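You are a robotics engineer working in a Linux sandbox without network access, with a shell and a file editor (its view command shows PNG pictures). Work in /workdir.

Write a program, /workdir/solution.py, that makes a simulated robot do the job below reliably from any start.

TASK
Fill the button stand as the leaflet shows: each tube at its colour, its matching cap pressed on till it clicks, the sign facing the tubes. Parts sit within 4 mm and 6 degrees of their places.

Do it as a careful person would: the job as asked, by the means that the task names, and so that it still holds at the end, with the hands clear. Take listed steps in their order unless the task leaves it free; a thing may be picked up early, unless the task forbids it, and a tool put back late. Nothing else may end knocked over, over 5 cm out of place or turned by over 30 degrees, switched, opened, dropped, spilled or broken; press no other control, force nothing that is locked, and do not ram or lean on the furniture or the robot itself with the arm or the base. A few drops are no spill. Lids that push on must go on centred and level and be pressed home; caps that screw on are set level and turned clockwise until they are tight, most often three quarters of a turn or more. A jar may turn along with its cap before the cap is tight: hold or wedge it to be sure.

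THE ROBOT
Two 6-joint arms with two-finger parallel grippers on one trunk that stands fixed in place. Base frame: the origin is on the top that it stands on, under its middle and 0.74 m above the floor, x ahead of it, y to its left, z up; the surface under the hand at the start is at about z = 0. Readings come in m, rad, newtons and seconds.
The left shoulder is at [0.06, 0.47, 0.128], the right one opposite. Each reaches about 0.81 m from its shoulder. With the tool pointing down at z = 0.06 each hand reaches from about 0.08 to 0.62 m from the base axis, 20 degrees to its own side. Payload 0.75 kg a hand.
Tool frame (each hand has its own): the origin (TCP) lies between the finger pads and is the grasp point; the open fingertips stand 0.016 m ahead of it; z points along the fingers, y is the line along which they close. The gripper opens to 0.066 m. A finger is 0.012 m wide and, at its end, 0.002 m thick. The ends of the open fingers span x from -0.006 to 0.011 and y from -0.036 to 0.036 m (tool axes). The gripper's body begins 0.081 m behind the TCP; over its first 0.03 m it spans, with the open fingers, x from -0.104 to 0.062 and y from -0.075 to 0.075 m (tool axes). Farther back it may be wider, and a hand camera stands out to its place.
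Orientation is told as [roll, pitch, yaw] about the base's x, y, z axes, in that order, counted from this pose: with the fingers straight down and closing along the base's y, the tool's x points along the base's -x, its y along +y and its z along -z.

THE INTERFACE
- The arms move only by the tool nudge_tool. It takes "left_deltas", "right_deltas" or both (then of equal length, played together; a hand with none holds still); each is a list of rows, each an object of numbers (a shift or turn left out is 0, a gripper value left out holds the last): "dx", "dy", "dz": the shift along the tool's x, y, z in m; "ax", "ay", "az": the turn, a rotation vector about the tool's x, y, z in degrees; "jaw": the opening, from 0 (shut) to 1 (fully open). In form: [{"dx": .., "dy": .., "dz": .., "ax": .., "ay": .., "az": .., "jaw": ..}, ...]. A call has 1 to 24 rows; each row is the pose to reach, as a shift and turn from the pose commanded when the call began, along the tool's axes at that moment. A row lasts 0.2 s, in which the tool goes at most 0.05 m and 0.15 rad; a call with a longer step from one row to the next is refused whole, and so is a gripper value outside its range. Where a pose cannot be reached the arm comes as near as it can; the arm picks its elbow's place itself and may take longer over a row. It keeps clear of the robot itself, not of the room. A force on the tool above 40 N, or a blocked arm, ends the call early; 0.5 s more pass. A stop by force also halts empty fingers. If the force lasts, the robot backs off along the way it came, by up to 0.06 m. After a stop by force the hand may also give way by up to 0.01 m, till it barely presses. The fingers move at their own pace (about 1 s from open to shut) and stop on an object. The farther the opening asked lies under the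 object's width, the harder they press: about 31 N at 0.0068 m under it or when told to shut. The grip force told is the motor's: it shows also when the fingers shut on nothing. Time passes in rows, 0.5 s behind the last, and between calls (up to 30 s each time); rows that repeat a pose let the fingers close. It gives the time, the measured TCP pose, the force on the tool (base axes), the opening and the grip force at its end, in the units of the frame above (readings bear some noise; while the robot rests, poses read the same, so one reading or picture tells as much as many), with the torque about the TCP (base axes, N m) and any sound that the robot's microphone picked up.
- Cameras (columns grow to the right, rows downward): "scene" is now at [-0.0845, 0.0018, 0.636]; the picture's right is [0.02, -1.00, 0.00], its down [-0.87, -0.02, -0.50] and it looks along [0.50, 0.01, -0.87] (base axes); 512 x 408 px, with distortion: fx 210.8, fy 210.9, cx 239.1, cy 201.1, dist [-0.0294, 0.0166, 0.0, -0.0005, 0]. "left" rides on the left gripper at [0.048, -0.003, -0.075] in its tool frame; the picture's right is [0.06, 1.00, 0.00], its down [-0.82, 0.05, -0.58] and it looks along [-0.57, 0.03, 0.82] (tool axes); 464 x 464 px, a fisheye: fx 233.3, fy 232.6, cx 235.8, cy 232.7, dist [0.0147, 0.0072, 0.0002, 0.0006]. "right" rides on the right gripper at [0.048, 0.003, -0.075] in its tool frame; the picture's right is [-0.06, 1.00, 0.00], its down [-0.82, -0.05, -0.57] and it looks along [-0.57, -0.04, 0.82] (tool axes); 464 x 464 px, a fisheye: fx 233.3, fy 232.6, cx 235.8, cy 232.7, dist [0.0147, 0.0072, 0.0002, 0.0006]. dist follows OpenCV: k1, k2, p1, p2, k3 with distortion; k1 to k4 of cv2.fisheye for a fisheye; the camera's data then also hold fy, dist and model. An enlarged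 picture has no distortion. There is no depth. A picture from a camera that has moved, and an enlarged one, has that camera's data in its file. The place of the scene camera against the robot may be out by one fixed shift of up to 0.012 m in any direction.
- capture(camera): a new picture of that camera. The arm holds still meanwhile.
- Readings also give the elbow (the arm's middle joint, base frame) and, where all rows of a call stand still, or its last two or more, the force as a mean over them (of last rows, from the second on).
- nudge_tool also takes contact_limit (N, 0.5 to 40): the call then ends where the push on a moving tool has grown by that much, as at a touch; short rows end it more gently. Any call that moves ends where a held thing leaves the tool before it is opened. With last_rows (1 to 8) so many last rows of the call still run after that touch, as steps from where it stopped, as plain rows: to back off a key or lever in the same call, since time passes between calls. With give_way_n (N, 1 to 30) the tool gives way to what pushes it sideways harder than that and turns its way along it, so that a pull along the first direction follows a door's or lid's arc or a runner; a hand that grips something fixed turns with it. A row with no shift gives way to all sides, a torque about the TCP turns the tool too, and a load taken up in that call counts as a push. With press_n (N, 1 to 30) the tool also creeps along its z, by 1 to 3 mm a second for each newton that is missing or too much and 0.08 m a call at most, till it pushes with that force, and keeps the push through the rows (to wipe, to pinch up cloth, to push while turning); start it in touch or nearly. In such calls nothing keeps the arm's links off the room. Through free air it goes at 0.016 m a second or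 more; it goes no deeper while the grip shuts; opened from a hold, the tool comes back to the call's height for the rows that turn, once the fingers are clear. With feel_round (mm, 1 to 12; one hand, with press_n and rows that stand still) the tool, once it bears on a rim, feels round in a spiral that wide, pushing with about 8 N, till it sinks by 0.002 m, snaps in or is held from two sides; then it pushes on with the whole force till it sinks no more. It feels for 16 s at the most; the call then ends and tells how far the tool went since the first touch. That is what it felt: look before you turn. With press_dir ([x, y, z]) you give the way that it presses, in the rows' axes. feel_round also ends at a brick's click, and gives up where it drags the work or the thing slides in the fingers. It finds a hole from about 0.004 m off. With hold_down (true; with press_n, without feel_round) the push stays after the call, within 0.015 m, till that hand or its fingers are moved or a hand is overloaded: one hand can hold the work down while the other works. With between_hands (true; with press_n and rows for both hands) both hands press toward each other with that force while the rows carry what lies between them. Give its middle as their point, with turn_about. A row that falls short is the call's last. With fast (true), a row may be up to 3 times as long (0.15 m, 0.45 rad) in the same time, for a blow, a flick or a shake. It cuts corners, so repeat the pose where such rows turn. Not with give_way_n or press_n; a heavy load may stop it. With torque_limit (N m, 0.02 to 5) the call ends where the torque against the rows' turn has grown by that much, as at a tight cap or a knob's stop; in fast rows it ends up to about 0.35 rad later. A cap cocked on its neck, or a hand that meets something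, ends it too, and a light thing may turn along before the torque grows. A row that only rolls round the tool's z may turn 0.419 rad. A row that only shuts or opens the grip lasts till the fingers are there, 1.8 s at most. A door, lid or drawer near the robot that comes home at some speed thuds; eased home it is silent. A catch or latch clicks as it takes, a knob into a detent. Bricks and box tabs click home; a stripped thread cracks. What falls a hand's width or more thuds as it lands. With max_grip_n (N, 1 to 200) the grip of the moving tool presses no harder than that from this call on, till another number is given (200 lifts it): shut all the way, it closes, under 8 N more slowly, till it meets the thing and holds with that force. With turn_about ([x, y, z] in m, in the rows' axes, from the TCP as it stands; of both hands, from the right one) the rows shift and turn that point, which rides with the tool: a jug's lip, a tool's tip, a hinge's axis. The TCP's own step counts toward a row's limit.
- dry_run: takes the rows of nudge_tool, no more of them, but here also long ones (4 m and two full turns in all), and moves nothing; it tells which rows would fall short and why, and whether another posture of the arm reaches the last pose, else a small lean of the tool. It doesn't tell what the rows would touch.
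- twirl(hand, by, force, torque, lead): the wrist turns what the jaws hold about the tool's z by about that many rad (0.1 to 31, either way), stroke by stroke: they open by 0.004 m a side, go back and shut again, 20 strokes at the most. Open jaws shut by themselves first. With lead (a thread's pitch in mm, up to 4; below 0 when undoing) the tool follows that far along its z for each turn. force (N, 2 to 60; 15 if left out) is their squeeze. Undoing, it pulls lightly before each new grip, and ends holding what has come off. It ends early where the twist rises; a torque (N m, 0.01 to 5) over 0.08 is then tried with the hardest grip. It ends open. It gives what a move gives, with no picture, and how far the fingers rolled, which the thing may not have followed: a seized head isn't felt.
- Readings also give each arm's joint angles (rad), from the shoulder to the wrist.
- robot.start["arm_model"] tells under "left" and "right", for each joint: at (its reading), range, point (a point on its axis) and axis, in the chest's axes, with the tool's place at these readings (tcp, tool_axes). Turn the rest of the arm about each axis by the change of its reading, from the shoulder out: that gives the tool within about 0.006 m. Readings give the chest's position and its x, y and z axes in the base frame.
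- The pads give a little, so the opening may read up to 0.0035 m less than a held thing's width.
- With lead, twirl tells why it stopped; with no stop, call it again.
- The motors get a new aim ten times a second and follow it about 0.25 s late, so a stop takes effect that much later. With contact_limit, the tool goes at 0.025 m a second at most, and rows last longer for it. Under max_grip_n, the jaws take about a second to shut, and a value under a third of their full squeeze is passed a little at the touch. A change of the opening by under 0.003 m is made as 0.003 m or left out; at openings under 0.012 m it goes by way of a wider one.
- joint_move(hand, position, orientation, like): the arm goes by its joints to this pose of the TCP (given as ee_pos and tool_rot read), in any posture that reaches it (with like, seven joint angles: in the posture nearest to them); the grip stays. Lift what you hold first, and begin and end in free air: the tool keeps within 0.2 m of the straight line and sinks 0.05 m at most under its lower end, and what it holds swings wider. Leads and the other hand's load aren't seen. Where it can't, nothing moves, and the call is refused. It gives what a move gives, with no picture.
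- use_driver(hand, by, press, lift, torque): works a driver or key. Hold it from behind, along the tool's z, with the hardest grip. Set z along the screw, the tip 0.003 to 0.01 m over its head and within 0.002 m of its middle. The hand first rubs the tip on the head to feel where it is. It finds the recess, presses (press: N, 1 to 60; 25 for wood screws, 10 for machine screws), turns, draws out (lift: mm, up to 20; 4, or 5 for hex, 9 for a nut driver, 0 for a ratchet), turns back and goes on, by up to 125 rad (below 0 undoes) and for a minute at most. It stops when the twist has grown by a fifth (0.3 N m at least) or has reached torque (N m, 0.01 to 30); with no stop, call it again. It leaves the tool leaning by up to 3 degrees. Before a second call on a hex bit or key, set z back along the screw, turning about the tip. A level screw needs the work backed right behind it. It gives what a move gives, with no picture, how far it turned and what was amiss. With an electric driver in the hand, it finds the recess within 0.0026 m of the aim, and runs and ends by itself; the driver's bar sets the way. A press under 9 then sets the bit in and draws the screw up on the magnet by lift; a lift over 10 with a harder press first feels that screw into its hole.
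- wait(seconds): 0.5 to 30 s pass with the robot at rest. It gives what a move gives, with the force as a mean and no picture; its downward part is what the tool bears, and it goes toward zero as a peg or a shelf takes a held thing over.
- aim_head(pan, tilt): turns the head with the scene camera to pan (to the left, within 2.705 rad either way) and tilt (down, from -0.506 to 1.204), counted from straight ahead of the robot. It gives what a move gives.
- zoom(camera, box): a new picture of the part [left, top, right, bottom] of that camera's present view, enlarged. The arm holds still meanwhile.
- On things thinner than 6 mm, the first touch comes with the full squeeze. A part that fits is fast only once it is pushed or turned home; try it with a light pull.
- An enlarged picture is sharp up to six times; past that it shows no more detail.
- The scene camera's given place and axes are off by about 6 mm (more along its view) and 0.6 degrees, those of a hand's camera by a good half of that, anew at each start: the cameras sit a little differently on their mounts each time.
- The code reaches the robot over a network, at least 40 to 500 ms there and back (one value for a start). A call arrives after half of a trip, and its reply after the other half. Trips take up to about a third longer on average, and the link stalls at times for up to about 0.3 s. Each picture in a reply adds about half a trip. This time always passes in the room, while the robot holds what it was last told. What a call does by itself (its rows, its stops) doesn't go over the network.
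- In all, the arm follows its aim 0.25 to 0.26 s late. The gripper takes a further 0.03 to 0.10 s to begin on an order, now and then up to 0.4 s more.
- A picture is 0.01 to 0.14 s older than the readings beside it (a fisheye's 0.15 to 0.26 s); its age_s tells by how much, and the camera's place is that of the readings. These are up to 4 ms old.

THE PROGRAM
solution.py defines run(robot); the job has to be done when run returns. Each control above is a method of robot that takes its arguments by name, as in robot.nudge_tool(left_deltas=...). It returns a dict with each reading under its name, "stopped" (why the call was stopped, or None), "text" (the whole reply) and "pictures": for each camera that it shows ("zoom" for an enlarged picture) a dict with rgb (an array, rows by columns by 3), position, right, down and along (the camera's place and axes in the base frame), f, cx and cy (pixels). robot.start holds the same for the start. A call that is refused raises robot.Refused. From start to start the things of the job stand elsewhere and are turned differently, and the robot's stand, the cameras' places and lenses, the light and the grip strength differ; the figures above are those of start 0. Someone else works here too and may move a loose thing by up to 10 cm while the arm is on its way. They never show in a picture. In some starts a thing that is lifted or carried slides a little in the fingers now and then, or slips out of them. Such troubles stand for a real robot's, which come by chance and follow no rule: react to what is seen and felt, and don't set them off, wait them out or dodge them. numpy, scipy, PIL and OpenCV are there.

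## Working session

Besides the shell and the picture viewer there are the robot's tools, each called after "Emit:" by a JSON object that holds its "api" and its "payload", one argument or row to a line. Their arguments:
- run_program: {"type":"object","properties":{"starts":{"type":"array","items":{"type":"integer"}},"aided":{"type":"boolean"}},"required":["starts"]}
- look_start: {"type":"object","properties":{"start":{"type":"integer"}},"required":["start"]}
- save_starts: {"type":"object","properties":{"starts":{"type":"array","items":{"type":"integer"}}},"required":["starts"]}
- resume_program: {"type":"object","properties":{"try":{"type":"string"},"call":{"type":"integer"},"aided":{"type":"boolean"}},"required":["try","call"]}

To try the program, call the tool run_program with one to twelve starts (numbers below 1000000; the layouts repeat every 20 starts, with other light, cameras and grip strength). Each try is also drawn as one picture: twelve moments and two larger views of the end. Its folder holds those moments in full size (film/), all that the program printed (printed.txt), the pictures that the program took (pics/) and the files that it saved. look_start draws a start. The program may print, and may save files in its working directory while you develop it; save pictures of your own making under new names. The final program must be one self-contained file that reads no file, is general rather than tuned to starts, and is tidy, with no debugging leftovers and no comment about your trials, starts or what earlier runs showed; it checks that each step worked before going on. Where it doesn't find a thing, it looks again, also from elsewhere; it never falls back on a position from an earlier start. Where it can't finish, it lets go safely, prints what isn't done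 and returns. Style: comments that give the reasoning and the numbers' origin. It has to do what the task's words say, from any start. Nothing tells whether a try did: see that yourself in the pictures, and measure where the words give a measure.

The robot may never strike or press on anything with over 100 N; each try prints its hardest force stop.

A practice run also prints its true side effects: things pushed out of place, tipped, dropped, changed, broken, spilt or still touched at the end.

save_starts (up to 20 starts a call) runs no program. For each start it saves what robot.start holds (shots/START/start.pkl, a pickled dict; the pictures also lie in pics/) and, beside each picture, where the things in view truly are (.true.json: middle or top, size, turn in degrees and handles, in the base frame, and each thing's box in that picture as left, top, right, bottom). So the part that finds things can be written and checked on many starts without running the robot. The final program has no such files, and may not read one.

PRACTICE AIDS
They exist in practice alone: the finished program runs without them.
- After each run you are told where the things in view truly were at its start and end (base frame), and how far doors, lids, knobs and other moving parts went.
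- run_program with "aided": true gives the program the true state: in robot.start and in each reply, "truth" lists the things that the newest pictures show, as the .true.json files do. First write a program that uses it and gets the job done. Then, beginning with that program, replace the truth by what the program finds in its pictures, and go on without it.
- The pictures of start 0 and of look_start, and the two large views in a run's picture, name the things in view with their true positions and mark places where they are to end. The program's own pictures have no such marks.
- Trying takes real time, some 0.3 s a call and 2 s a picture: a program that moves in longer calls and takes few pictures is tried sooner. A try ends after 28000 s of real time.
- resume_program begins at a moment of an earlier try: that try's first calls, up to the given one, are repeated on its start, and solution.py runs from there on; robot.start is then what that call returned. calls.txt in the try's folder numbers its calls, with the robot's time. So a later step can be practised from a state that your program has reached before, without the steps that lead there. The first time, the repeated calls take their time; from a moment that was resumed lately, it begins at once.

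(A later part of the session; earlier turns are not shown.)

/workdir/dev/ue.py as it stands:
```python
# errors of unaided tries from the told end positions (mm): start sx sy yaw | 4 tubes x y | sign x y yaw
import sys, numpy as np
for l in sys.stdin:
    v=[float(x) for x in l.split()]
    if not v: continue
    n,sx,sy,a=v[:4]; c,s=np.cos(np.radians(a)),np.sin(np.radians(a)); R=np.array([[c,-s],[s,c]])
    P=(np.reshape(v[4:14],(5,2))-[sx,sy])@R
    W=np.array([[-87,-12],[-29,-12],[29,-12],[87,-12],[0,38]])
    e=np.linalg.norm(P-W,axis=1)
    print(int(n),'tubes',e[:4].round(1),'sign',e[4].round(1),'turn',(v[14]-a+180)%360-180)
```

Emit:
{"api": "run_program", "payload": {
  "starts": [220,221,222,223,224,225,226,227,228,229]
}}

```text
start 220: the program ran to its end; ended at 652 s after 383 calls; force stops 0; side effects: none; picture: runs/039_start220/film.png
truly, at the start (base frame, m): button stand middle [0.374, -0.044, 0.02], turned 59.0 degrees; red button tube middle [0.272, 0.271, 0.045], turned 178.0 degrees; yellow button tube middle [0.259, 0.212, 0.045], turned 80.0 degrees; green button tube middle [0.174, 0.058, 0.045], turned 1.0 degrees; blue button tube middle [0.431, 0.181, 0.045], turned -19.0 degrees; buttons sign middle [0.453, -0.293, 0.085], turned -95.0 degrees; red button cap middle [0.355, -0.302, 0.01], turned -96.0 degrees; yellow button cap middle [0.221, -0.192, 0.01], turned -1.0 degrees; green button cap middle [0.253, -0.277, 0.01], turned -143.0 degrees; blue button cap middle [0.113, -0.202, 0.01], turned 154.0 degrees; sign holder middle [0.453, -0.293, 0.015], turned -95.0 degrees; leaflet middle [0.632, 0.091, 0.133], turned -88.0 degrees
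truly, at the end (base frame, m): button stand middle [0.374, -0.044, 0.02], turned 59.0 degrees; red button tube middle [0.34, -0.126, 0.059], turned 127.0 degrees; yellow button tube middle [0.37, -0.074, 0.059], turned 37.0 degrees; green button tube middle [0.4, -0.026, 0.059], turned -30.0 degrees; blue button tube middle [0.429, 0.024, 0.059], turned -53.0 degrees; buttons sign middle [0.339, -0.024, 0.094], turned 59.0 degrees; red button cap middle [0.34, -0.126, 0.1], turned -143.0 degrees; yellow button cap middle [0.37, -0.074, 0.1], turned 0.0 degrees; green button cap middle [0.4, -0.026, 0.1], turned 173.0 degrees; blue button cap middle [0.429, 0.024, 0.1], turned 62.0 degrees; orange sieve middle [0.26, 0.508, 0.012], turned -65.0 degrees; purple sieve middle [0.385, 0.508, 0.012], turned 35.0 degrees; catch pan middle [0.26, 0.638, 0.012], turned -90.0 degrees; sign holder middle [0.451, -0.294, 0.015], turned -97.0 degrees; green sieve middle [0.385, 0.638, 0.012], turned -15.0 degrees; bead funnel middle [0.495, 0.66, 0.035], turned -90.0 degrees
All tubes, caps and the sign are in place.

start 221: the program ran to its end; ended at 599 s after 329 calls; force stops 0; side effects: none; picture: runs/039_start221/film.png
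truly, at the start (base frame, m): button stand middle [0.278, 0.047, 0.02], turned 171.0 degrees; red button tube middle [0.405, 0.305, 0.045], turned -159.0 degrees; yellow button tube middle [0.324, 0.302, 0.045], turned -139.0 degrees; green button tube middle [0.19, 0.182, 0.045], turned -180.0 degrees; blue button tube middle [0.361, 0.232, 0.045], turned -19.0 degrees; buttons sign middle [0.346, -0.249, 0.085], turned -93.0 degrees; red button cap middle [0.28, -0.124, 0.01], turned -35.0 degrees; yellow button cap middle [0.096, -0.189, 0.01], turned -132.0 degrees; green button cap middle [0.232, -0.207, 0.01], turned 127.0 degrees; blue button cap middle [0.234, -0.318, 0.01], turned 19.0 degrees; sign holder middle [0.346, -0.249, 0.015], turned -93.0 degrees; leaflet middle [0.563, 0.043, 0.133], turned -94.0 degrees; purple sieve middle [0.335, 0.608, 0.012], turned 35.0 degrees
truly, at the end (base frame, m): button stand middle [0.278, 0.047, 0.02], turned 171.0 degrees; red button tube middle [0.366, 0.046, 0.059], turned 174.0 degrees; yellow button tube middle [0.308, 0.055, 0.059], turned -163.0 degrees; green button tube middle [0.251, 0.064, 0.059], turned -173.0 degrees; blue button tube middle [0.193, 0.071, 0.059], turned -28.0 degrees; buttons sign middle [0.272, 0.009, 0.094], turned 171.0 degrees; red button cap middle [0.366, 0.046, 0.1], turned -30.0 degrees; yellow button cap middle [0.308, 0.055, 0.1], turned -126.0 degrees; green button cap middle [0.251, 0.064, 0.1], turned 149.0 degrees; blue button cap middle [0.193, 0.071, 0.1], turned -34.0 degrees; purple sieve middle [0.335, 0.608, 0.012], turned 35.0 degrees; orange sieve middle [0.21, 0.608, 0.012], turned -65.0 degrees; sign holder middle [0.34, -0.25, 0.015], turned -93.0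 degrees; green sieve middle [0.335, 0.738, 0.012], turned -15.0 degrees; catch pan middle [0.21, 0.738, 0.012], turned -90.0 degrees; bead funnel middle [0.445, 0.76, 0.035], turned -90.0 degrees
All tubes, caps and the sign are in place.

start 222: the program ran to its end; ended at 686 s after 375 calls; force stops 0; side effects: none; picture: runs/039_start222/film.png
truly, at the start (base frame, m): button stand middle [0.255, 0.022, 0.02], turned -21.0 degrees; red button tube middle [0.411, 0.355, 0.045], turned 113.0 degrees; yellow button tube middle [0.406, 0.283, 0.045], turned 52.0 degrees; green button tube middle [0.209, 0.207, 0.045], turned -143.0 degrees; blue button tube middle [0.272, 0.222, 0.045], turned -81.0 degrees; buttons sign middle [0.39, -0.273, 0.085], turned -91.0 degrees; red button cap middle [0.275, -0.153, 0.01], turned 97.0 degrees; yellow button cap middle [0.134, -0.119, 0.01], turned 170.0 degrees; green button cap middle [0.216, -0.189, 0.01], turned -91.0 degrees; blue button cap middle [0.201, -0.257, 0.01], turned 63.0 degrees; leaflet middle [0.566, 0.004, 0.133], turned -85.0 degrees; sign holder middle [0.39, -0.273, 0.015], turned -91.0 degrees
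truly, at the end (base frame, m): button stand middle [0.255, 0.022, 0.02], turned -21.0 degrees; red button tube middle [0.169, 0.042, 0.059], turned 78.0 degrees; yellow button tube middle [0.223, 0.022, 0.059], turned 31.0 degrees; green button tube middle [0.277, 0.001, 0.059], turned -161.0 degrees; blue button tube middle [0.331, -0.021, 0.059], turned -87.0 degrees; buttons sign middle [0.268, 0.058, 0.094], turned -21.0 degrees; red button cap middle [0.169, 0.042, 0.1], turned 152.0 degrees; yellow button cap middle [0.223, 0.022, 0.1], turned -150.0 degrees; green button cap middle [0.277, 0.001, 0.1], turned -22.0 degrees; blue button cap middle [0.331, -0.021, 0.1], turned 43.0 degrees; purple sieve middle [0.335, 0.558, 0.012], turned 35.0 degrees; orange sieve middle [0.21, 0.558, 0.012], turned -65.0 degrees; sign holder middle [0.385, -0.274, 0.015], turned -91.0 degrees; green sieve middle [0.335, 0.688, 0.012], turned -15.0 degrees; catch pan middle [0.21, 0.688, 0.012], turned -90.0 degrees; bead funnel middle [0.445, 0.71, 0.035], turned -90.0 degrees
All tubes, caps and the sign are in place.

start 223: the program ran to its end; ended at 688 s after 340 calls; force stops 0; side effects: none; picture: runs/039_start223/film.png
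truly, at the start (base frame, m): button stand middle [0.397, 0.043, 0.02], turned 2.0 degrees; red button tube middle [0.438, 0.226, 0.045], turned -106.0 degrees; yellow button tube middle [0.384, 0.37, 0.045], turned 138.0 degrees; green button tube middle [0.282, 0.178, 0.045], turned 44.0 degrees; blue button tube middle [0.285, 0.262, 0.045], turned 141.0 degrees; buttons sign middle [0.479, -0.209, 0.085], turned -81.0 degrees; red button cap middle [0.301, -0.121, 0.01], turned 64.0 degrees; yellow button cap middle [0.222, -0.014, 0.01], turned 156.0 degrees; green button cap middle [0.27, -0.285, 0.01], turned -113.0 degrees; blue button cap middle [0.105, -0.133, 0.01], turned 168.0 degrees; leaflet middle [0.643, 0.114, 0.133], turned -92.0 degrees; sign holder middle [0.479, -0.209, 0.015], turned -81.0 degrees
truly, at the end (base frame, m): button stand middle [0.397, 0.043, 0.02], turned 2.0 degrees; red button tube middle [0.311, 0.027, 0.059], turned -134.0 degrees; yellow button tube middle [0.369, 0.029, 0.059], turned 125.0 degrees; green button tube middle [0.426, 0.032, 0.059], turned 62.0 degrees; blue button tube middle [0.485, 0.034, 0.059], turned -172.0 degrees; buttons sign middle [0.395, 0.081, 0.094], turned 2.0 degrees; red button cap middle [0.311, 0.027, 0.1], turned 97.0 degrees; yellow button cap middle [0.369, 0.029, 0.1], turned 130.0 degrees; green button cap middle [0.426, 0.032, 0.1], turned -171.0 degrees; blue button cap middle [0.485, 0.034, 0.1], turned -114.0 degrees; orange sieve middle [0.26, 0.558, 0.012], turned -65.0 degrees; purple sieve middle [0.385, 0.558, 0.012], turned 35.0 degrees; catch pan middle [0.26, 0.688, 0.012], turned -90.0 degrees; green sieve middle [0.385, 0.688, 0.012], turned -15.0 degrees; sign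 holder middle [0.477, -0.209, 0.015], turned -81.0 degrees; bead funnel middle [0.495, 0.71, 0.035], turned -90.0 degrees
All tubes, caps and the sign are in place.

start 224: the program ran to its end; ended at 844 s after 398 calls; force stops 0; side effects: none; picture: runs/039_start224/film.png
truly, at the start (base frame, m): button stand middle [0.4, -0.065, 0.02], turned 15.0 degrees; red button tube middle [0.286, 0.284, 0.045], turned 56.0 degrees; yellow button tube middle [0.358, 0.252, 0.045], turned -144.0 degrees; green button tube middle [0.173, 0.13, 0.045], turned -43.0 degrees; blue button tube middle [0.306, 0.17, 0.045], turned 95.0 degrees; buttons sign middle [0.452, -0.361, 0.085], turned -65.0 degrees; red button cap middle [0.349, -0.214, 0.01], turned 104.0 degrees; yellow button cap middle [0.143, -0.113, 0.01], turned 96.0 degrees; green button cap middle [0.317, -0.287, 0.01], turned 28.0 degrees; blue button cap middle [0.25, -0.279, 0.01], turned 119.0 degrees; sign holder middle [0.452, -0.361, 0.015], turned -65.0 degrees; leaflet middle [0.658, 0.043, 0.133], turned -91.0 degrees; orange sieve middle [0.26, 0.458, 0.012], turned -65.0 degrees; purple sieve middle [0.385, 0.458, 0.012], turned 35.0 degrees
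truly, at the end (base frame, m): button stand middle [0.4, -0.065, 0.02], turned 15.0 degrees; red button tube middle [0.32, -0.099, 0.059], turned 67.0 degrees; yellow button tube middle [0.375, -0.084, 0.059], turned 141.0 degrees; green button tube middle [0.431, -0.069, 0.059], turned -106.0 degrees; blue button tube middle [0.487, -0.054, 0.059], turned 38.0 degrees; buttons sign middle [0.39, -0.029, 0.094], turned 15.0 degrees; red button cap middle [0.32, -0.099, 0.1], turned 100.0 degrees; yellow button cap middle [0.375, -0.084, 0.1], turned 67.0 degrees; green button cap middle [0.431, -0.069, 0.1], turned 89.0 degrees; blue button cap middle [0.487, -0.054, 0.1], turned 77.0 degrees; orange sieve middle [0.26, 0.458, 0.012], turned -65.0 degrees; purple sieve middle [0.385, 0.458, 0.012], turned 35.0 degrees; catch pan middle [0.26, 0.588, 0.012], turned -90.0 degrees; sign holder middle [0.449, -0.363, 0.015], turned -66.0 degrees; green sieve middle [0.385, 0.588, 0.012], turned -15.0 degrees; bead funnel middle [0.495, 0.61, 0.035], turned -90.0 degrees
green tube: the green tube left the fingers
red cap: it isn't where it was
All tubes, caps and the sign are in place.

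start 225: the program ran to its end; ended at 644 s after 347 calls; force stops 0; side effects: none; picture: runs/039_start225/film.png
truly, at the start (base frame, m): button stand middle [0.373, 0.026, 0.02], turned 13.0 degrees; red button tube middle [0.312, 0.306, 0.045], turned -133.0 degrees; yellow button tube middle [0.384, 0.295, 0.045], turned 89.0 degrees; green button tube middle [0.299, 0.217, 0.045], turned -4.0 degrees; blue button tube middle [0.442, 0.17, 0.045], turned -175.0 degrees; buttons sign middle [0.48, -0.265, 0.085], turned -89.0 degrees; red button cap middle [0.305, -0.103, 0.01], turned -55.0 degrees; yellow button cap middle [0.121, -0.078, 0.01], turned 152.0 degrees; green button cap middle [0.212, -0.282, 0.01], turned -91.0 degrees; blue button cap middle [0.305, -0.181, 0.01], turned 21.0 degrees; sign holder middle [0.48, -0.265, 0.015], turned -89.0 degrees; leaflet middle [0.638, 0.072, 0.133], turned -94.0 degrees
truly, at the end (base frame, m): button stand middle [0.373, 0.026, 0.02], turned 13.0 degrees; red button tube middle [0.292, -0.005, 0.059], turned -166.0 degrees; yellow button tube middle [0.348, 0.008, 0.059], turned 102.0 degrees; green button tube middle [0.404, 0.021, 0.059], turned 19.0 degrees; blue button tube middle [0.461, 0.034, 0.059], turned -145.0 degrees; buttons sign middle [0.365, 0.063, 0.094], turned 13.0 degrees; red button cap middle [0.292, -0.005, 0.1], turned -87.0 degrees; yellow button cap middle [0.348, 0.008, 0.1], turned -121.0 degrees; green button cap middle [0.404, 0.021, 0.1], turned -168.0 degrees; blue button cap middle [0.461, 0.034, 0.1], turned 62.0 degrees; orange sieve middle [0.26, 0.558, 0.012], turned -65.0 degrees; purple sieve middle [0.385, 0.558, 0.012], turned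 35.0 degrees; catch pan middle [0.26, 0.688, 0.012], turned -90.0 degrees; sign holder middle [0.479, -0.265, 0.015], turned -89.0 degrees; green sieve middle [0.385, 0.688, 0.012], turned -15.0 degrees; bead funnel middle [0.495, 0.71, 0.035], turned -90.0 degrees
All tubes, caps and the sign are in place.

start 226: the program ran to its end; ended at 614 s after 359 calls; force stops 0; side effects: none; picture: runs/039_start226/film.png
truly, at the start (base frame, m): button stand middle [0.389, -0.051, 0.02], turned -56.0 degrees; red button tube middle [0.433, 0.172, 0.045], turned 100.0 degrees; yellow button tube middle [0.337, 0.295, 0.045], turned 126.0 degrees; green button tube middle [0.367, 0.199, 0.045], turned -40.0 degrees; blue button tube middle [0.289, 0.115, 0.045], turned -85.0 degrees; buttons sign middle [0.445, -0.327, 0.085], turned -90.0 degrees; red button cap middle [0.353, -0.242, 0.01], turned 91.0 degrees; yellow button cap middle [0.193, -0.201, 0.01], turned -93.0 degrees; green button cap middle [0.318, -0.321, 0.01], turned 106.0 degrees; blue button cap middle [0.203, -0.295, 0.01], turned -27.0 degrees; sign holder middle [0.445, -0.327, 0.015], turned -90.0 degrees; leaflet middle [0.634, -0.1, 0.133], turned -93.0 degrees
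truly, at the end (base frame, m): button stand middle [0.389, -0.051, 0.02], turned -56.0 degrees; red button tube middle [0.33, 0.014, 0.059], turned 90.0 degrees; yellow button tube middle [0.363, -0.034, 0.059], turned 129.0 degrees; green button tube middle [0.396, -0.082, 0.059], turned -68.0 degrees; blue button tube middle [0.427, -0.131, 0.059], turned -67.0 degrees; buttons sign middle [0.42, -0.03, 0.094], turned -56.0 degrees; red button cap middle [0.33, 0.014, 0.1], turned -177.0 degrees; yellow button cap middle [0.363, -0.034, 0.1], turned -59.0 degrees; green button cap middle [0.396, -0.082, 0.1], turned 170.0 degrees; blue button cap middle [0.427, -0.131, 0.1], turned 21.0 degrees; orange sieve middle [0.26, 0.458, 0.012], turned -65.0 degrees; purple sieve middle [0.385, 0.458, 0.012], turned 35.0 degrees; catch pan middle [0.26, 0.588, 0.012], turned -90.0 degrees; green sieve middle [0.385, 0.588, 0.012], turned -15.0 degrees; sign holder middle [0.44, -0.327, 0.015], turned -90.0 degrees; bead funnel middle [0.495, 0.61, 0.035], turned -90.0 degrees
All tubes, caps and the sign are in place.

start 227: the program ran to its end; ended at 675 s after 367 calls; force stops 0; side effects: none; picture: runs/039_start227/film.png
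truly, at the start (base frame, m): button stand middle [0.318, -0.006, 0.02], turned 10.0 degrees; red button tube middle [0.282, 0.3, 0.045], turned -11.0 degrees; yellow button tube middle [0.416, 0.229, 0.045], turned 76.0 degrees; green button tube middle [0.073, 0.081, 0.045], turned -174.0 degrees; blue button tube middle [0.259, 0.138, 0.045], turned -102.0 degrees; buttons sign middle [0.425, -0.269, 0.085], turned -108.0 degrees; red button cap middle [0.304, -0.125, 0.01], turned 4.0 degrees; yellow button cap middle [0.07, -0.141, 0.01], turned 158.0 degrees; green button cap middle [0.208, -0.325, 0.01], turned -57.0 degrees; blue button cap middle [0.157, -0.184, 0.01], turned -99.0 degrees; sign holder middle [0.425, -0.269, 0.015], turned -108.0 degrees; leaflet middle [0.598, 0.153, 0.133], turned -88.0 degrees
truly, at the end (base frame, m): button stand middle [0.318, -0.006, 0.02], turned 10.0 degrees; red button tube middle [0.234, -0.033, 0.059], turned -48.0 degrees; yellow button tube middle [0.292, -0.023, 0.059], turned 82.0 degrees; green button tube middle [0.348, -0.013, 0.059], turned -76.0 degrees; blue button tube middle [0.405, -0.003, 0.059], turned -50.0 degrees; buttons sign middle [0.31, 0.034, 0.094], turned 10.0 degrees; red button cap middle [0.234, -0.033, 0.1], turned -3.0 degrees; yellow button cap middle [0.292, -0.023, 0.1], turned 92.0 degrees; green button cap middle [0.348, -0.013, 0.1], turned 11.0 degrees; blue button cap middle [0.405, -0.003, 0.1], turned -77.0 degrees; purple sieve middle [0.335, 0.558, 0.012], turned 35.0 degrees; orange sieve middle [0.21, 0.558, 0.012], turned -65.0 degrees; sign holder middle [0.425, -0.27, 0.015], turned -110.0 degrees; green sieve middle [0.335, 0.688, 0.012], turned -15.0 degrees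; catch pan middle [0.21, 0.688, 0.012], turned -90.0 degrees; bead funnel middle [0.445, 0.71, 0.035], turned -90.0 degrees
red tube: it met the hole's rim
All tubes, caps and the sign are in place.

start 228: the program ran to its end; ended at 637 s after 366 calls; force stops 0; side effects: none; picture: runs/039_start228/film.png
truly, at the start (base frame, m): button stand middle [0.274, -0.001, 0.02], turned -15.0 degrees; red button tube middle [0.331, 0.146, 0.045], turned 171.0 degrees; yellow button tube middle [0.368, 0.301, 0.045], turned 10.0 degrees; green button tube middle [0.234, 0.181, 0.045], turned -18.0 degrees; blue button tube middle [0.379, 0.211, 0.045], turned -37.0 degrees; buttons sign middle [0.516, -0.256, 0.085], turned -60.0 degrees; red button cap middle [0.316, -0.172, 0.01], turned -39.0 degrees; yellow button cap middle [0.168, -0.162, 0.01], turned 120.0 degrees; green button cap middle [0.355, -0.284, 0.01], turned 38.0 degrees; blue button cap middle [0.196, -0.336, 0.01], turned 12.0 degrees; leaflet middle [0.563, 0.15, 0.133], turned -88.0 degrees; sign holder middle [0.516, -0.256, 0.015], turned -60.0 degrees
truly, at the end (base frame, m): button stand middle [0.274, -0.001, 0.02], turned -15.0 degrees; red button tube middle [0.187, 0.01, 0.059], turned 170.0 degrees; yellow button tube middle [0.243, -0.004, 0.059], turned -6.0 degrees; green button tube middle [0.299, -0.02, 0.059], turned -3.0 degrees; blue button tube middle [0.355, -0.034, 0.059], turned -22.0 degrees; buttons sign middle [0.283, 0.036, 0.094], turned -15.0 degrees; red button cap middle [0.187, 0.01, 0.1], turned -33.0 degrees; yellow button cap middle [0.243, -0.004, 0.1], turned 165.0 degrees; green button cap middle [0.299, -0.02, 0.1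], turned 23.0 degrees; blue button cap middle [0.355, -0.034, 0.1], turned 117.0 degrees; orange sieve middle [0.26, 0.558, 0.012], turned -65.0 degrees; purple sieve middle [0.385, 0.558, 0.012], turned 35.0 degrees; catch pan middle [0.26, 0.688, 0.012], turned -90.0 degrees; green sieve middle [0.385, 0.688, 0.012], turned -15.0 degrees; sign holder middle [0.514, -0.257, 0.015], turned -60.0 degrees; bead funnel middle [0.495, 0.71, 0.035], turned -90.0 degrees
red cap: it isn't where it was
All tubes, caps and the sign are in place.

start 229: the program ran to its end; ended at 623 s after 351 calls; force stops 0; side effects: none; picture: runs/039_start229/film.png
truly, at the start (base frame, m): button stand middle [0.33, 0.014, 0.02], turned 43.0 degrees; red button tube middle [0.201, 0.323, 0.045], turned 79.0 degrees; yellow button tube middle [0.341, 0.378, 0.045], turned -104.0 degrees; green button tube middle [0.142, 0.238, 0.045], turned -133.0 degrees; blue button tube middle [0.379, 0.305, 0.045], turned 13.0 degrees; buttons sign middle [0.432, -0.289, 0.085], turned -90.0 degrees; red button cap middle [0.319, -0.185, 0.01], turned -112.0 degrees; yellow button cap middle [0.123, -0.15, 0.01], turned 43.0 degrees; green button cap middle [0.351, -0.287, 0.01], turned 9.0 degrees; blue button cap middle [0.247, -0.306, 0.01], turned -76.0 degrees; sign holder middle [0.432, -0.289, 0.015], turned -90.0 degrees; leaflet middle [0.627, 0.043, 0.133], turned -85.0 degrees
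truly, at the end (base frame, m): button stand middle [0.33, 0.014, 0.02], turned 43.0 degrees; red button tube middle [0.274, -0.054, 0.059], turned 1.0 degrees; yellow button tube middle [0.317, -0.015, 0.059], turned -166.0 degrees; green button tube middle [0.36, 0.025, 0.059], turned -136.0 degrees; blue button tube middle [0.403, 0.063, 0.059], turned -35.0 degrees; buttons sign middle [0.305, 0.042, 0.094], turned 43.0 degrees; red button cap middle [0.274, -0.054, 0.1], turned -101.0 degrees; yellow button cap middle [0.317, -0.015, 0.1], turned 24.0 degrees; green button cap middle [0.36, 0.025, 0.1], turned 67.0 degrees; blue button cap middle [0.403, 0.063, 0.1], turned 12.0 degrees; orange sieve middle [0.26, 0.558, 0.012], turned -65.0 degrees; purple sieve middle [0.385, 0.558, 0.012], turned 35.0 degrees; sign holder middle [0.43, -0.289, 0.015], turned -91.0 degrees; catch pan middle [0.26, 0.688, 0.012], turned -90.0 degrees; green sieve middle [0.385, 0.688, 0.012], turned -15.0 degrees; bead funnel middle [0.495, 0.71, 0.035], turned -90.0 degrees
All tubes, caps and the sign are in place.
```

```bash
cd /workdir && python3 dev/ue.py <<'E'
220 374 -44 59 340 -126 370 -74 400 -26 429 24 339 -24 59
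221 278 47 171 366 46 308 55 251 64 193 71 272 9 171
222 255 22 -21 169 42 223 22 277 1 331 -21 268 58 -21
223 397 43 2 311 27 369 29 426 32 485 34 395 81 2
224 400 -65 15 320 -99 375 -84 431 -69 487 -54 390 -29 15
225 373 26 13 292 -5 348 8 404 21 461 34 365 63 13
226 389 -51 -56 330 14 363 -34 396 -82 427 -131 420 -30 -56
227 318 -6 10 234 -33 292 -23 348 -13 405 -3 310 34 10
228 274 -1 -15 187 10 243 -4 299 -20 355 -34 283 36 -15
229 330 14 43 274 -54 317 -15 360 25 403 63 305 42 43
E
```

```text
220 tubes [1.4 1.2 1.  0.4] sign 2.5 turn 0.0
221 tubes [0.8 0.9 0.7 1.7] sign 0.5 turn 0.0
222 tubes [0.5 1.  1.  1.1] sign 0.8 turn 0.0
223 tubes [1.1 1.1 0.4 0.6] sign 0.7 turn 0.0
224 tubes [0.9 0.1 0.1 0.2] sign 0.7 turn 0.0
225 tubes [1.1 0.6 0.2 0.5] sign 0.5 turn 0.0
226 tubes [0.6 0.4 0.8 1.4] sign 0.6 turn 0.0
227 tubes [0.4 0.5 0.7 0.8] sign 2.9 turn 0.0
228 tubes [0.2 1.1 0.1 1.1] sign 0.9 turn 0.0
229 tubes [0.6 0.4 0.6 2. ] sign 0.9 turn 0.0
```

View /workdir/runs/039_start224/film.png

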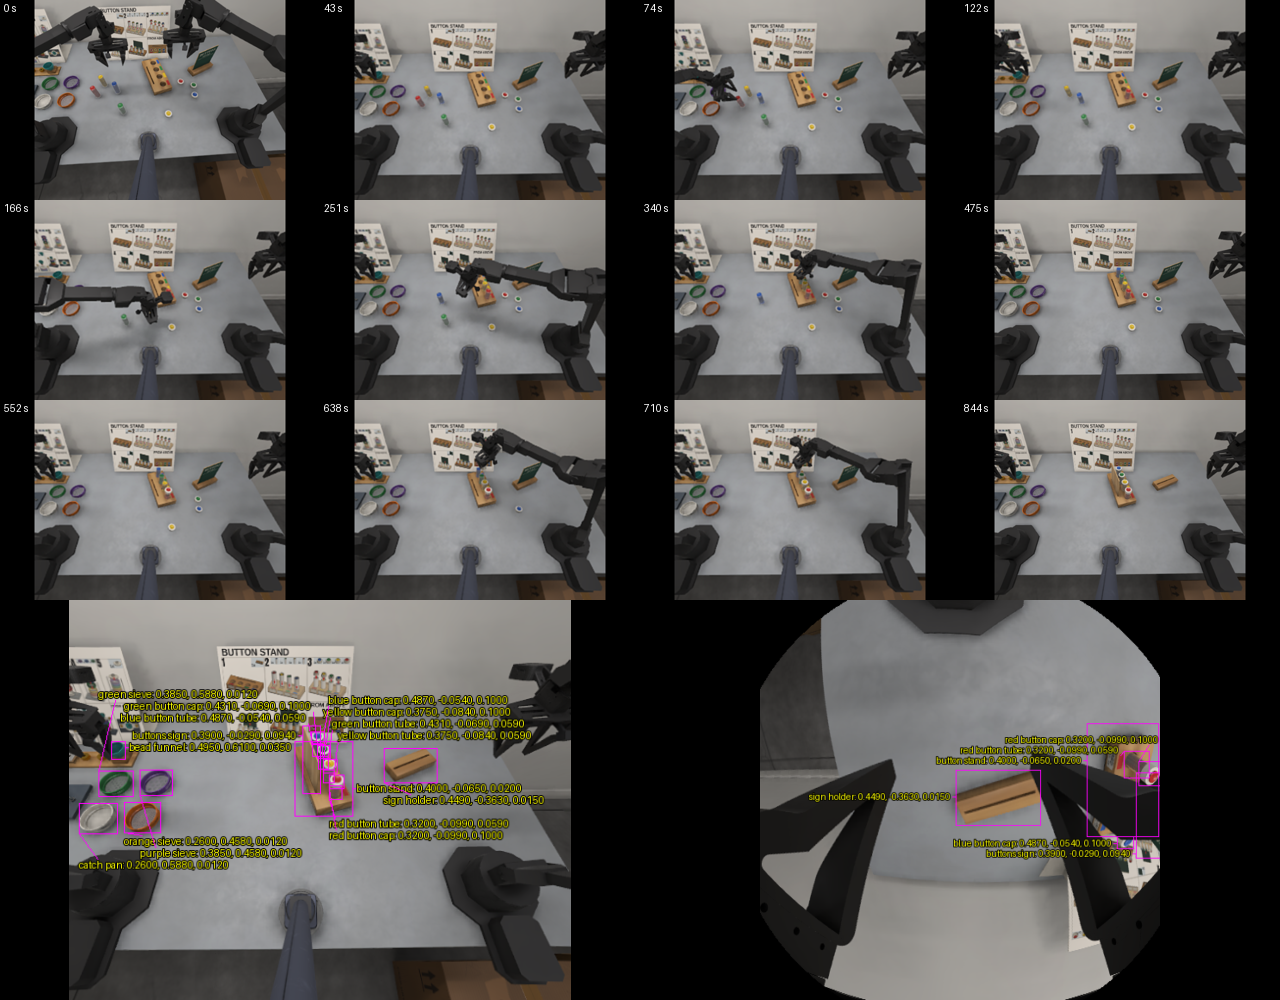

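Emit:
{"api": "run_program", "payload": {
  "starts": [230,231,232,233,234,235,236,237,238,239]
}}

```text
start 230: the program ran to its end; ended at 781 s after 406 calls; force stops 0; side effects: none; picture: runs/040_start230/film.png
truly, at the start (base frame, m): button stand middle [0.391, -0.097, 0.02], turned 168.0 degrees; red button tube middle [0.447, 0.19, 0.045], turned -102.0 degrees; yellow button tube middle [0.35, 0.226, 0.045], turned 156.0 degrees; green button tube middle [0.139, 0.012, 0.045], turned 136.0 degrees; blue button tube middle [0.464, 0.126, 0.045], turned 36.0 degrees; buttons sign middle [0.492, -0.364, 0.085], turned -95.0 degrees; red button cap middle [0.387, -0.249, 0.01], turned -114.0 degrees; yellow button cap middle [0.298, -0.224, 0.01], turned 177.0 degrees; green button cap middle [0.22, -0.293, 0.01], turned -76.0 degrees; blue button cap middle [0.091, -0.281, 0.01], turned -74.0 degrees; sign holder middle [0.492, -0.364, 0.015], turned -95.0 degrees; leaflet middle [0.653, -0.009, 0.133], turned -93.0 degrees; purple sieve middle [0.385, 0.458, 0.012], turned 35.0 degrees; orange sieve middle [0.26, 0.458, 0.012], turned -65.0 degrees
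truly, at the end (base frame, m): button stand middle [0.391, -0.097, 0.02], turned 168.0 degrees; red button tube middle [0.479, -0.103, 0.059], turned 151.0 degrees; yellow button tube middle [0.422, -0.091, 0.059], turned 83.0 degrees; green button tube middle [0.365, -0.08, 0.059], turned 78.0 degrees; blue button tube middle [0.309, -0.067, 0.059], turned 22.0 degrees; buttons sign middle [0.384, -0.135, 0.094], turned 168.0 degrees; red button cap middle [0.479, -0.103, 0.1], turned -80.0 degrees; yellow button cap middle [0.422, -0.091, 0.1], turned 163.0 degrees; green button cap middle [0.365, -0.08, 0.1], turned -87.0 degrees; blue button cap middle [0.309, -0.067, 0.1], turned -131.0 degrees; orange sieve middle [0.26, 0.458, 0.012], turned -65.0 degrees; purple sieve middle [0.385, 0.458, 0.012], turned 35.0 degrees; catch pan middle [0.26, 0.588, 0.012], turned -90.0 degrees; green sieve middle [0.385, 0.588, 0.012], turned -15.0 degrees; sign holder middle [0.489, -0.364, 0.015], turned -95.0 degrees; bead funnel middle [0.495, 0.61, 0.035], turned -90.0 degrees
blue cap: it met the tube's rim
All tubes, caps and the sign are in place.

start 231: the program ran to its end; ended at 610 s after 355 calls; force stops 0; side effects: none; picture: runs/040_start231/film.png
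truly, at the start (base frame, m): button stand middle [0.318, -0.06, 0.02], turned -101.0 degrees; red button tube middle [0.361, 0.215, 0.045], turned -164.0 degrees; yellow button tube middle [0.243, 0.309, 0.045], turned -96.0 degrees; green button tube middle [0.164, 0.082, 0.045], turned 89.0 degrees; blue button tube middle [0.325, 0.146, 0.045], turned 58.0 degrees; buttons sign middle [0.46, -0.288, 0.085], turned -91.0 degrees; red button cap middle [0.377, -0.281, 0.01], turned -83.0 degrees; yellow button cap middle [0.315, -0.292, 0.01], turned -22.0 degrees; green button cap middle [0.312, -0.377, 0.01], turned -152.0 degrees; blue button cap middle [0.191, -0.276, 0.01], turned -175.0 degrees; sign holder middle [0.46, -0.288, 0.015], turned -91.0 degrees; leaflet middle [0.623, -0.059, 0.133], turned -93.0 degrees
truly, at the end (base frame, m): button stand middle [0.318, -0.06, 0.02], turned -101.0 degrees; red button tube middle [0.323, 0.028, 0.059], turned -158.0 degrees; yellow button tube middle [0.312, -0.03, 0.059], turned -121.0 degrees; green button tube middle [0.3, -0.086, 0.059], turned 78.0 degrees; blue button tube middle [0.29, -0.143, 0.059], turned -3.0 degrees; buttons sign middle [0.356, -0.068, 0.094], turned -101.0 degrees; red button cap middle [0.323, 0.028, 0.1], turned -17.0 degrees; yellow button cap middle [0.312, -0.03, 0.1], turned 13.0 degrees; green button cap middle [0.3, -0.086, 0.1], turned -133.0 degrees; blue button cap middle [0.29, -0.143, 0.1], turned 175.0 degrees; orange sieve middle [0.26, 0.508, 0.012], turned -65.0 degrees; purple sieve middle [0.385, 0.508, 0.012], turned 35.0 degrees; catch pan middle [0.26, 0.638, 0.012], turned -90.0 degrees; green sieve middle [0.385, 0.638, 0.012], turned -15.0 degrees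; sign holder middle [0.458, -0.289, 0.015], turned -90.0 degrees; bead funnel middle [0.495, 0.66, 0.035], turned -90.0 degrees
All tubes, caps and the sign are in place.

start 232: the program ran to its end; ended at 724 s after 363 calls; force stops 0; side effects: none; picture: runs/040_start232/film.png
truly, at the start (base frame, m): button stand middle [0.417, -0.079, 0.02], turned -80.0 degrees; red button tube middle [0.25, 0.268, 0.045], turned -164.0 degrees; yellow button tube middle [0.315, 0.251, 0.045], turned 75.0 degrees; green button tube middle [0.237, 0.051, 0.045], turned 110.0 degrees; blue button tube middle [0.22, 0.185, 0.045], turned 124.0 degrees; buttons sign middle [0.443, -0.347, 0.085], turned -88.0 degrees; red button cap middle [0.349, -0.293, 0.01], turned -135.0 degrees; yellow button cap middle [0.213, -0.208, 0.01], turned 41.0 degrees; green button cap middle [0.314, -0.37, 0.01], turned 32.0 degrees; blue button cap middle [0.167, -0.356, 0.01], turned -75.0 degrees; sign holder middle [0.443, -0.347, 0.015], turned -88.0 degrees; leaflet middle [0.655, -0.023, 0.133], turned -87.0 degrees; purple sieve middle [0.385, 0.458, 0.012], turned 35.0 degrees
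truly, at the end (base frame, m): button stand middle [0.417, -0.079, 0.02], turned -80.0 degrees; red button tube middle [0.39, 0.005, 0.059], turned -155.0 degrees; yellow button tube middle [0.4, -0.053, 0.059], turned 83.0 degrees; green button tube middle [0.41, -0.109, 0.059], turned 89.0 degrees; blue button tube middle [0.42, -0.166, 0.059], turned -103.0 degrees; buttons sign middle [0.455, -0.073, 0.094], turned -81.0 degrees; red button cap middle [0.39, 0.005, 0.1], turned -61.0 degrees; yellow button cap middle [0.4, -0.053, 0.1], turned 39.0 degrees; green button cap middle [0.41, -0.109, 0.1], turned 87.0 degrees; blue button cap middle [0.42, -0.166, 0.1], turned -51.0 degrees; orange sieve middle [0.26, 0.458, 0.012], turned -65.0 degrees; purple sieve middle [0.385, 0.458, 0.012], turned 35.0 degrees; catch pan middle [0.26, 0.588, 0.012], turned -90.0 degrees; sign holder middle [0.44, -0.347, 0.015], turned -88.0 degrees; green sieve middle [0.385, 0.588, 0.012], turned -15.0 degrees; bead funnel middle [0.495, 0.61, 0.035], turned -90.0 degrees
blue tube: the blue tube left the fingers
All tubes, caps and the sign are in place.

start 233: the program ran to its end; ended at 622 s after 359 calls; force stops 0; side effects: none; picture: runs/040_start233/film.png
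truly, at the start (base frame, m): button stand middle [0.211, 0.043, 0.02], turned -179.0 degrees; red button tube middle [0.126, 0.311, 0.045], turned 9.0 degrees; yellow button tube middle [0.431, 0.31, 0.045], turned -168.0 degrees; green button tube middle [0.229, 0.231, 0.045], turned 93.0 degrees; blue button tube middle [0.329, 0.345, 0.045], turned 99.0 degrees; buttons sign middle [0.484, -0.165, 0.085], turned -55.0 degrees; red button cap middle [0.164, -0.105, 0.01], turned -5.0 degrees; yellow button cap middle [0.235, -0.091, 0.01], turned 76.0 degrees; green button cap middle [0.306, -0.254, 0.01], turned -63.0 degrees; blue button cap middle [0.058, -0.197, 0.01], turned -36.0 degrees; sign holder middle [0.484, -0.165, 0.015], turned -55.0 degrees; leaflet middle [0.587, 0.222, 0.133], turned -94.0 degrees; purple sieve middle [0.335, 0.608, 0.012], turned 35.0 degrees; orange sieve middle [0.21, 0.608, 0.012], turned -65.0 degrees
truly, at the end (base frame, m): button stand middle [0.211, 0.043, 0.02], turned -179.0 degrees; red button tube middle [0.298, 0.057, 0.059], turned 24.0 degrees; yellow button tube middle [0.24, 0.055, 0.059], turned 178.0 degrees; green button tube middle [0.182, 0.055, 0.059], turned 109.0 degrees; blue button tube middle [0.124, 0.053, 0.059], turned 81.0 degrees; buttons sign middle [0.211, 0.006, 0.094], turned -179.0 degrees; red button cap middle [0.298, 0.057, 0.1], turned 5.0 degrees; yellow button cap middle [0.24, 0.055, 0.1], turned 109.0 degrees; green button cap middle [0.182, 0.055, 0.1], turned -60.0 degrees; blue button cap middle [0.124, 0.053, 0.1], turned -124.0 degrees; purple sieve middle [0.335, 0.608, 0.012], turned 35.0 degrees; orange sieve middle [0.21, 0.608, 0.012], turned -65.0 degrees; green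 sieve middle [0.335, 0.738, 0.012], turned -15.0 degrees; catch pan middle [0.21, 0.738, 0.012], turned -90.0 degrees; leaflet middle [0.587, 0.222, 0.133], turned -94.0 degrees; sign holder middle [0.482, -0.166, 0.015], turned -55.0 degrees
sign: it isn't between the fingers
All tubes, caps and the sign are in place.

start 234: the program ran to its end; ended at 824 s after 371 calls; force stops 0; side effects: none; picture: runs/040_start234/film.png
truly, at the start (base frame, m): button stand middle [0.269, 0.055, 0.02], turned 18.0 degrees; red button tube middle [0.323, 0.293, 0.045], turned -52.0 degrees; yellow button tube middle [0.431, 0.357, 0.045], turned 88.0 degrees; green button tube middle [0.259, 0.241, 0.045], turned -28.0 degrees; blue button tube middle [0.374, 0.189, 0.045], turned 26.0 degrees; buttons sign middle [0.549, -0.191, 0.085], turned -103.0 degrees; red button cap middle [0.417, -0.129, 0.01], turned -168.0 degrees; yellow button cap middle [0.271, -0.143, 0.01], turned -95.0 degrees; green button cap middle [0.408, -0.227, 0.01], turned 104.0 degrees; blue button cap middle [0.175, -0.104, 0.01], turned -29.0 degrees; sign holder middle [0.549, -0.191, 0.015], turned -103.0 degrees; leaflet middle [0.615, 0.141, 0.133], turned -76.0 degrees; orange sieve middle [0.26, 0.558, 0.012], turned -65.0 degrees
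truly, at the end (base frame, m): button stand middle [0.269, 0.055, 0.02], turned 18.0 degrees; red button tube middle [0.19, 0.017, 0.059], turned -124.0 degrees; yellow button tube middle [0.245, 0.035, 0.059], turned -13.0 degrees; green button tube middle [0.299, 0.052, 0.059], turned 3.0 degrees; blue button tube middle [0.355, 0.071, 0.059], turned 64.0 degrees; buttons sign middle [0.255, 0.094, 0.094], turned 18.0 degrees; red button cap middle [0.19, 0.017, 0.1], turned -150.0 degrees; yellow button cap middle [0.245, 0.035, 0.1], turned -107.0 degrees; green button cap middle [0.299, 0.052, 0.1], turned 93.0 degrees; blue button cap middle [0.355, 0.071, 0.1], turned 35.0 degrees; orange sieve middle [0.26, 0.558, 0.012], turned -65.0 degrees; purple sieve middle [0.385, 0.558, 0.012], turned 35.0 degrees; catch pan middle [0.26, 0.688, 0.012], turned -90.0 degrees; green sieve middle [0.385, 0.688, 0.012], turned -15.0 degrees; bead funnel middle [0.495, 0.71, 0.035], turned -90.0 degrees; sign holder middle [0.547, -0.192, 0.015], turned -103.0 degrees
All tubes, caps and the sign are in place.

start 235: the program ran to its end; ended at 646 s after 362 calls; force stops 0; side effects: none; picture: runs/040_start235/film.png
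truly, at the start (base frame, m): button stand middle [0.217, 0.08, 0.02], turned -4.0 degrees; red button tube middle [0.175, 0.351, 0.045], turned -177.0 degrees; yellow button tube middle [0.332, 0.395, 0.045], turned -79.0 degrees; green button tube middle [0.292, 0.192, 0.045], turned 8.0 degrees; blue button tube middle [0.355, 0.232, 0.045], turned 149.0 degrees; buttons sign middle [0.377, -0.11, 0.085], turned -88.0 degrees; red button cap middle [0.255, -0.134, 0.01], turned 91.0 degrees; yellow button cap middle [0.195, -0.065, 0.01], turned 177.0 degrees; green button cap middle [0.351, -0.261, 0.01], turned -24.0 degrees; blue button cap middle [0.167, -0.164, 0.01], turned 69.0 degrees; sign holder middle [0.377, -0.11, 0.015], turned -88.0 degrees; leaflet middle [0.533, 0.222, 0.133], turned -78.0 degrees
truly, at the end (base frame, m): button stand middle [0.217, 0.08, 0.02], turned -4.0 degrees; red button tube middle [0.129, 0.073, 0.059], turned 148.0 degrees; yellow button tube middle [0.187, 0.069, 0.059], turned -98.0 degrees; green button tube middle [0.245, 0.065, 0.059], turned 2.0 degrees; blue button tube middle [0.303, 0.061, 0.059], turned 156.0 degrees; buttons sign middle [0.218, 0.117, 0.094], turned -4.0 degrees; red button cap middle [0.129, 0.073, 0.1], turned 102.0 degrees; yellow button cap middle [0.187, 0.069, 0.1], turned -142.0 degrees; green button cap middle [0.245, 0.065, 0.1], turned -78.0 degrees; blue button cap middle [0.303, 0.061, 0.1], turned 109.0 degrees; purple sieve middle [0.335, 0.608, 0.012], turned 35.0 degrees; orange sieve middle [0.21, 0.608, 0.012], turned -65.0 degrees; leaflet middle [0.533, 0.222, 0.133], turned -78.0 degrees; green sieve middle [0.335, 0.738, 0.012], turned -15.0 degrees; catch pan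 middle [0.21, 0.738, 0.012], turned -90.0 degrees; bead funnel middle [0.445, 0.76, 0.035], turned -90.0 degrees
green cap: it didn't click
All tubes, caps and the sign are in place.

start 236: the program ran to its end; ended at 729 s after 383 calls; force stops 0; side effects: none; picture: runs/040_start236/film.png
truly, at the start (base frame, m): button stand middle [0.288, 0.001, 0.02], turned 6.0 degrees; red button tube middle [0.314, 0.285, 0.045], turned 146.0 degrees; yellow button tube middle [0.416, 0.272, 0.045], turned 101.0 degrees; green button tube middle [0.338, 0.2, 0.045], turned 61.0 degrees; blue button tube middle [0.384, 0.132, 0.045], turned 115.0 degrees; buttons sign middle [0.455, -0.327, 0.085], turned -80.0 degrees; red button cap middle [0.305, -0.129, 0.01], turned -87.0 degrees; yellow button cap middle [0.251, -0.215, 0.01], turned 2.0 degrees; green button cap middle [0.415, -0.183, 0.01], turned 45.0 degrees; blue button cap middle [0.173, -0.236, 0.01], turned -51.0 degrees; leaflet middle [0.585, 0.056, 0.133], turned -89.0 degrees; sign holder middle [0.455, -0.327, 0.015], turned -80.0 degrees; orange sieve middle [0.26, 0.508, 0.012], turned -65.0 degrees; purple sieve middle [0.385, 0.508, 0.012], turned 35.0 degrees
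truly, at the end (base frame, m): button stand middle [0.288, 0.001, 0.02], turned 6.0 degrees; red button tube middle [0.204, -0.02, 0.059], turned 104.0 degrees; yellow button tube middle [0.261, -0.013, 0.059], turned 107.0 degrees; green button tube middle [0.318, -0.008, 0.059], turned 80.0 degrees; blue button tube middle [0.376, -0.002, 0.059], turned 137.0 degrees; buttons sign middle [0.283, 0.039, 0.094], turned 6.0 degrees; red button cap middle [0.204, -0.02, 0.1], turned -66.0 degrees; yellow button cap middle [0.261, -0.013, 0.1], turned -6.0 degrees; green button cap middle [0.318, -0.008, 0.1], turned 128.0 degrees; blue button cap middle [0.376, -0.002, 0.1], turned -29.0 degrees; orange sieve middle [0.26, 0.508, 0.012], turned -65.0 degrees; purple sieve middle [0.385, 0.508, 0.012], turned 35.0 degrees; catch pan middle [0.26, 0.638, 0.012], turned -90.0 degrees; sign holder middle [0.451, -0.328, 0.015], turned -81.0 degrees; green sieve middle [0.385, 0.638, 0.012], turned -15.0 degrees; bead funnel middle [0.495, 0.66, 0.035], turned -90.0 degrees
red tube: it met the hole's rim
red tube: it met the hole's rim
All tubes, caps and the sign are in place.

start 237: the program ran to its end; ended at 554 s after 332 calls; force stops 0; side effects: none; picture: runs/040_start237/film.png
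truly, at the start (base frame, m): button stand middle [0.297, 0.006, 0.02], turned -162.0 degrees; red button tube middle [0.208, 0.242, 0.045], turned -34.0 degrees; yellow button tube middle [0.282, 0.317, 0.045], turned 30.0 degrees; green button tube middle [0.284, 0.188, 0.045], turned -75.0 degrees; blue button tube middle [0.417, 0.169, 0.045], turned 19.0 degrees; buttons sign middle [0.561, -0.224, 0.085], turned -101.0 degrees; red button cap middle [0.346, -0.181, 0.01], turned -49.0 degrees; yellow button cap middle [0.222, -0.187, 0.01], turned -36.0 degrees; green button cap middle [0.414, -0.334, 0.01], turned -137.0 degrees; blue button cap middle [0.145, -0.276, 0.01], turned 63.0 degrees; sign holder middle [0.561, -0.224, 0.015], turned -101.0 degrees; leaflet middle [0.623, 0.169, 0.133], turned -87.0 degrees
truly, at the end (base frame, m): button stand middle [0.297, 0.006, 0.02], turned -162.0 degrees; red button tube middle [0.376, 0.045, 0.059], turned -29.0 degrees; yellow button tube middle [0.321, 0.026, 0.059], turned 33.0 degrees; green button tube middle [0.266, 0.008, 0.059], turned -58.0 degrees; blue button tube middle [0.211, -0.008, 0.059], turned 35.0 degrees; buttons sign middle [0.307, -0.029, 0.094], turned -162.0 degrees; red button cap middle [0.376, 0.045, 0.1], turned -75.0 degrees; yellow button cap middle [0.321, 0.026, 0.1], turned -77.0 degrees; green button cap middle [0.266, 0.008, 0.1], turned -89.0 degrees; blue button cap middle [0.211, -0.008, 0.1], turned 80.0 degrees; orange sieve middle [0.26, 0.558, 0.012], turned -65.0 degrees; purple sieve middle [0.385, 0.558, 0.012], turned 35.0 degrees; catch pan middle [0.26, 0.688, 0.012], turned -90.0 degrees; green sieve middle [0.385, 0.688, 0.012], turned -15.0 degrees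; bead funnel middle [0.495, 0.71, 0.035], turned -90.0 degrees; sign holder middle [0.561, -0.224, 0.015], turned -101.0 degrees
blue tube: it met the hole's rim
All tubes, caps and the sign are in place.

start 238: the program ran to its end; ended at 745 s after 437 calls; force stops 0; side effects: none; picture: runs/040_start238/film.png
truly, at the start (base frame, m): button stand middle [0.387, 0.061, 0.02], turned -178.0 degrees; red button tube middle [0.356, 0.176, 0.045], turned 157.0 degrees; yellow button tube middle [0.491, 0.186, 0.045], turned -167.0 degrees; green button tube middle [0.273, 0.172, 0.045], turned -42.0 degrees; blue button tube middle [0.41, 0.281, 0.045], turned -34.0 degrees; buttons sign middle [0.573, -0.143, 0.085], turned -89.0 degrees; red button cap middle [0.436, -0.136, 0.01], turned 16.0 degrees; yellow button cap middle [0.199, -0.026, 0.01], turned -58.0 degrees; green button cap middle [0.429, -0.273, 0.01], turned 91.0 degrees; blue button cap middle [0.175, -0.205, 0.01], turned 50.0 degrees; leaflet middle [0.647, 0.187, 0.133], turned -91.0 degrees; sign holder middle [0.573, -0.143, 0.015], turned -89.0 degrees; purple sieve middle [0.385, 0.558, 0.012], turned 35.0 degrees; orange sieve middle [0.26, 0.558, 0.012], turned -65.0 degrees
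truly, at the end (base frame, m): button stand middle [0.387, 0.062, 0.02], turned -178.0 degrees; red button tube middle [0.473, 0.077, 0.059], turned 148.0 degrees; yellow button tube middle [0.415, 0.075, 0.059], turned 180.0 degrees; green button tube middle [0.358, 0.073, 0.059], turned -25.0 degrees; blue button tube middle [0.3, 0.071, 0.059], turned -43.0 degrees; buttons sign middle [0.388, 0.022, 0.094], turned -178.0 degrees; red button cap middle [0.473, 0.077, 0.1], turned -139.0 degrees; yellow button cap middle [0.415, 0.075, 0.1], turned -41.0 degrees; green button cap middle [0.358, 0.073, 0.1], turned 154.0 degrees; blue button cap middle [0.3, 0.071, 0.1], turned 86.0 degrees; orange sieve middle [0.26, 0.558, 0.012], turned -65.0 degrees; purple sieve middle [0.385, 0.558, 0.012], turned 35.0 degrees; catch pan middle [0.26, 0.688, 0.012], turned -90.0 degrees; green sieve middle [0.385, 0.688, 0.012], turned -15.0 degrees; bead funnel middle [0.495, 0.71, 0.035], turned -90.0 degrees
red cap: the red cap left the fingers
red cap: it isn't where it was
All tubes, caps and the sign are in place.

start 239: the program ran to its end; ended at 838 s after 418 calls; force stops 0; side effects: none; picture: runs/040_start239/film.png
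truly, at the start (base frame, m): button stand middle [0.401, -0.106, 0.02], turned -131.0 degrees; red button tube middle [0.485, 0.11, 0.045], turned -113.0 degrees; yellow button tube middle [0.38, 0.228, 0.045], turned -104.0 degrees; green button tube middle [0.21, 0.057, 0.045], turned -73.0 degrees; blue button tube middle [0.376, 0.136, 0.045], turned -99.0 degrees; buttons sign middle [0.479, -0.34, 0.085], turned -75.0 degrees; red button cap middle [0.371, -0.279, 0.01], turned -73.0 degrees; yellow button cap middle [0.188, -0.192, 0.01], turned 70.0 degrees; green button cap middle [0.347, -0.359, 0.01], turned -154.0 degrees; blue button cap middle [0.226, -0.283, 0.01], turned 70.0 degrees; sign holder middle [0.479, -0.34, 0.015], turned -75.0 degrees; leaflet middle [0.653, -0.006, 0.133], turned -92.0 degrees; purple sieve middle [0.385, 0.458, 0.012], turned 35.0 degrees; orange sieve middle [0.26, 0.458, 0.012], turned -65.0 degrees
truly, at the end (base frame, m): button stand middle [0.401, -0.106, 0.02], turned -131.0 degrees; red button tube middle [0.449, -0.033, 0.059], turned 175.0 degrees; yellow button tube middle [0.411, -0.077, 0.059], turned -161.0 degrees; green button tube middle [0.373, -0.12, 0.059], turned -99.0 degrees; blue button tube middle [0.335, -0.164, 0.059], turned -155.0 degrees; buttons sign middle [0.43, -0.131, 0.094], turned -131.0 degrees; red button cap middle [0.449, -0.033, 0.1], turned -115.0 degrees; yellow button cap middle [0.411, -0.077, 0.1], turned 63.0 degrees; green button cap middle [0.373, -0.12, 0.1], turned -119.0 degrees; blue button cap middle [0.335, -0.164, 0.1], turned 44.0 degrees; orange sieve middle [0.26, 0.458, 0.012], turned -65.0 degrees; purple sieve middle [0.385, 0.458, 0.012], turned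 35.0 degrees; catch pan middle [0.26, 0.588, 0.012], turned -90.0 degrees; green sieve middle [0.385, 0.588, 0.012], turned -15.0 degrees; sign holder middle [0.475, -0.341, 0.015], turned -75.0 degrees; bead funnel middle [0.495, 0.61, 0.035], turned -90.0 degrees
yellow cap: it isn't where it was
All tubes, caps and the sign are in place.
```

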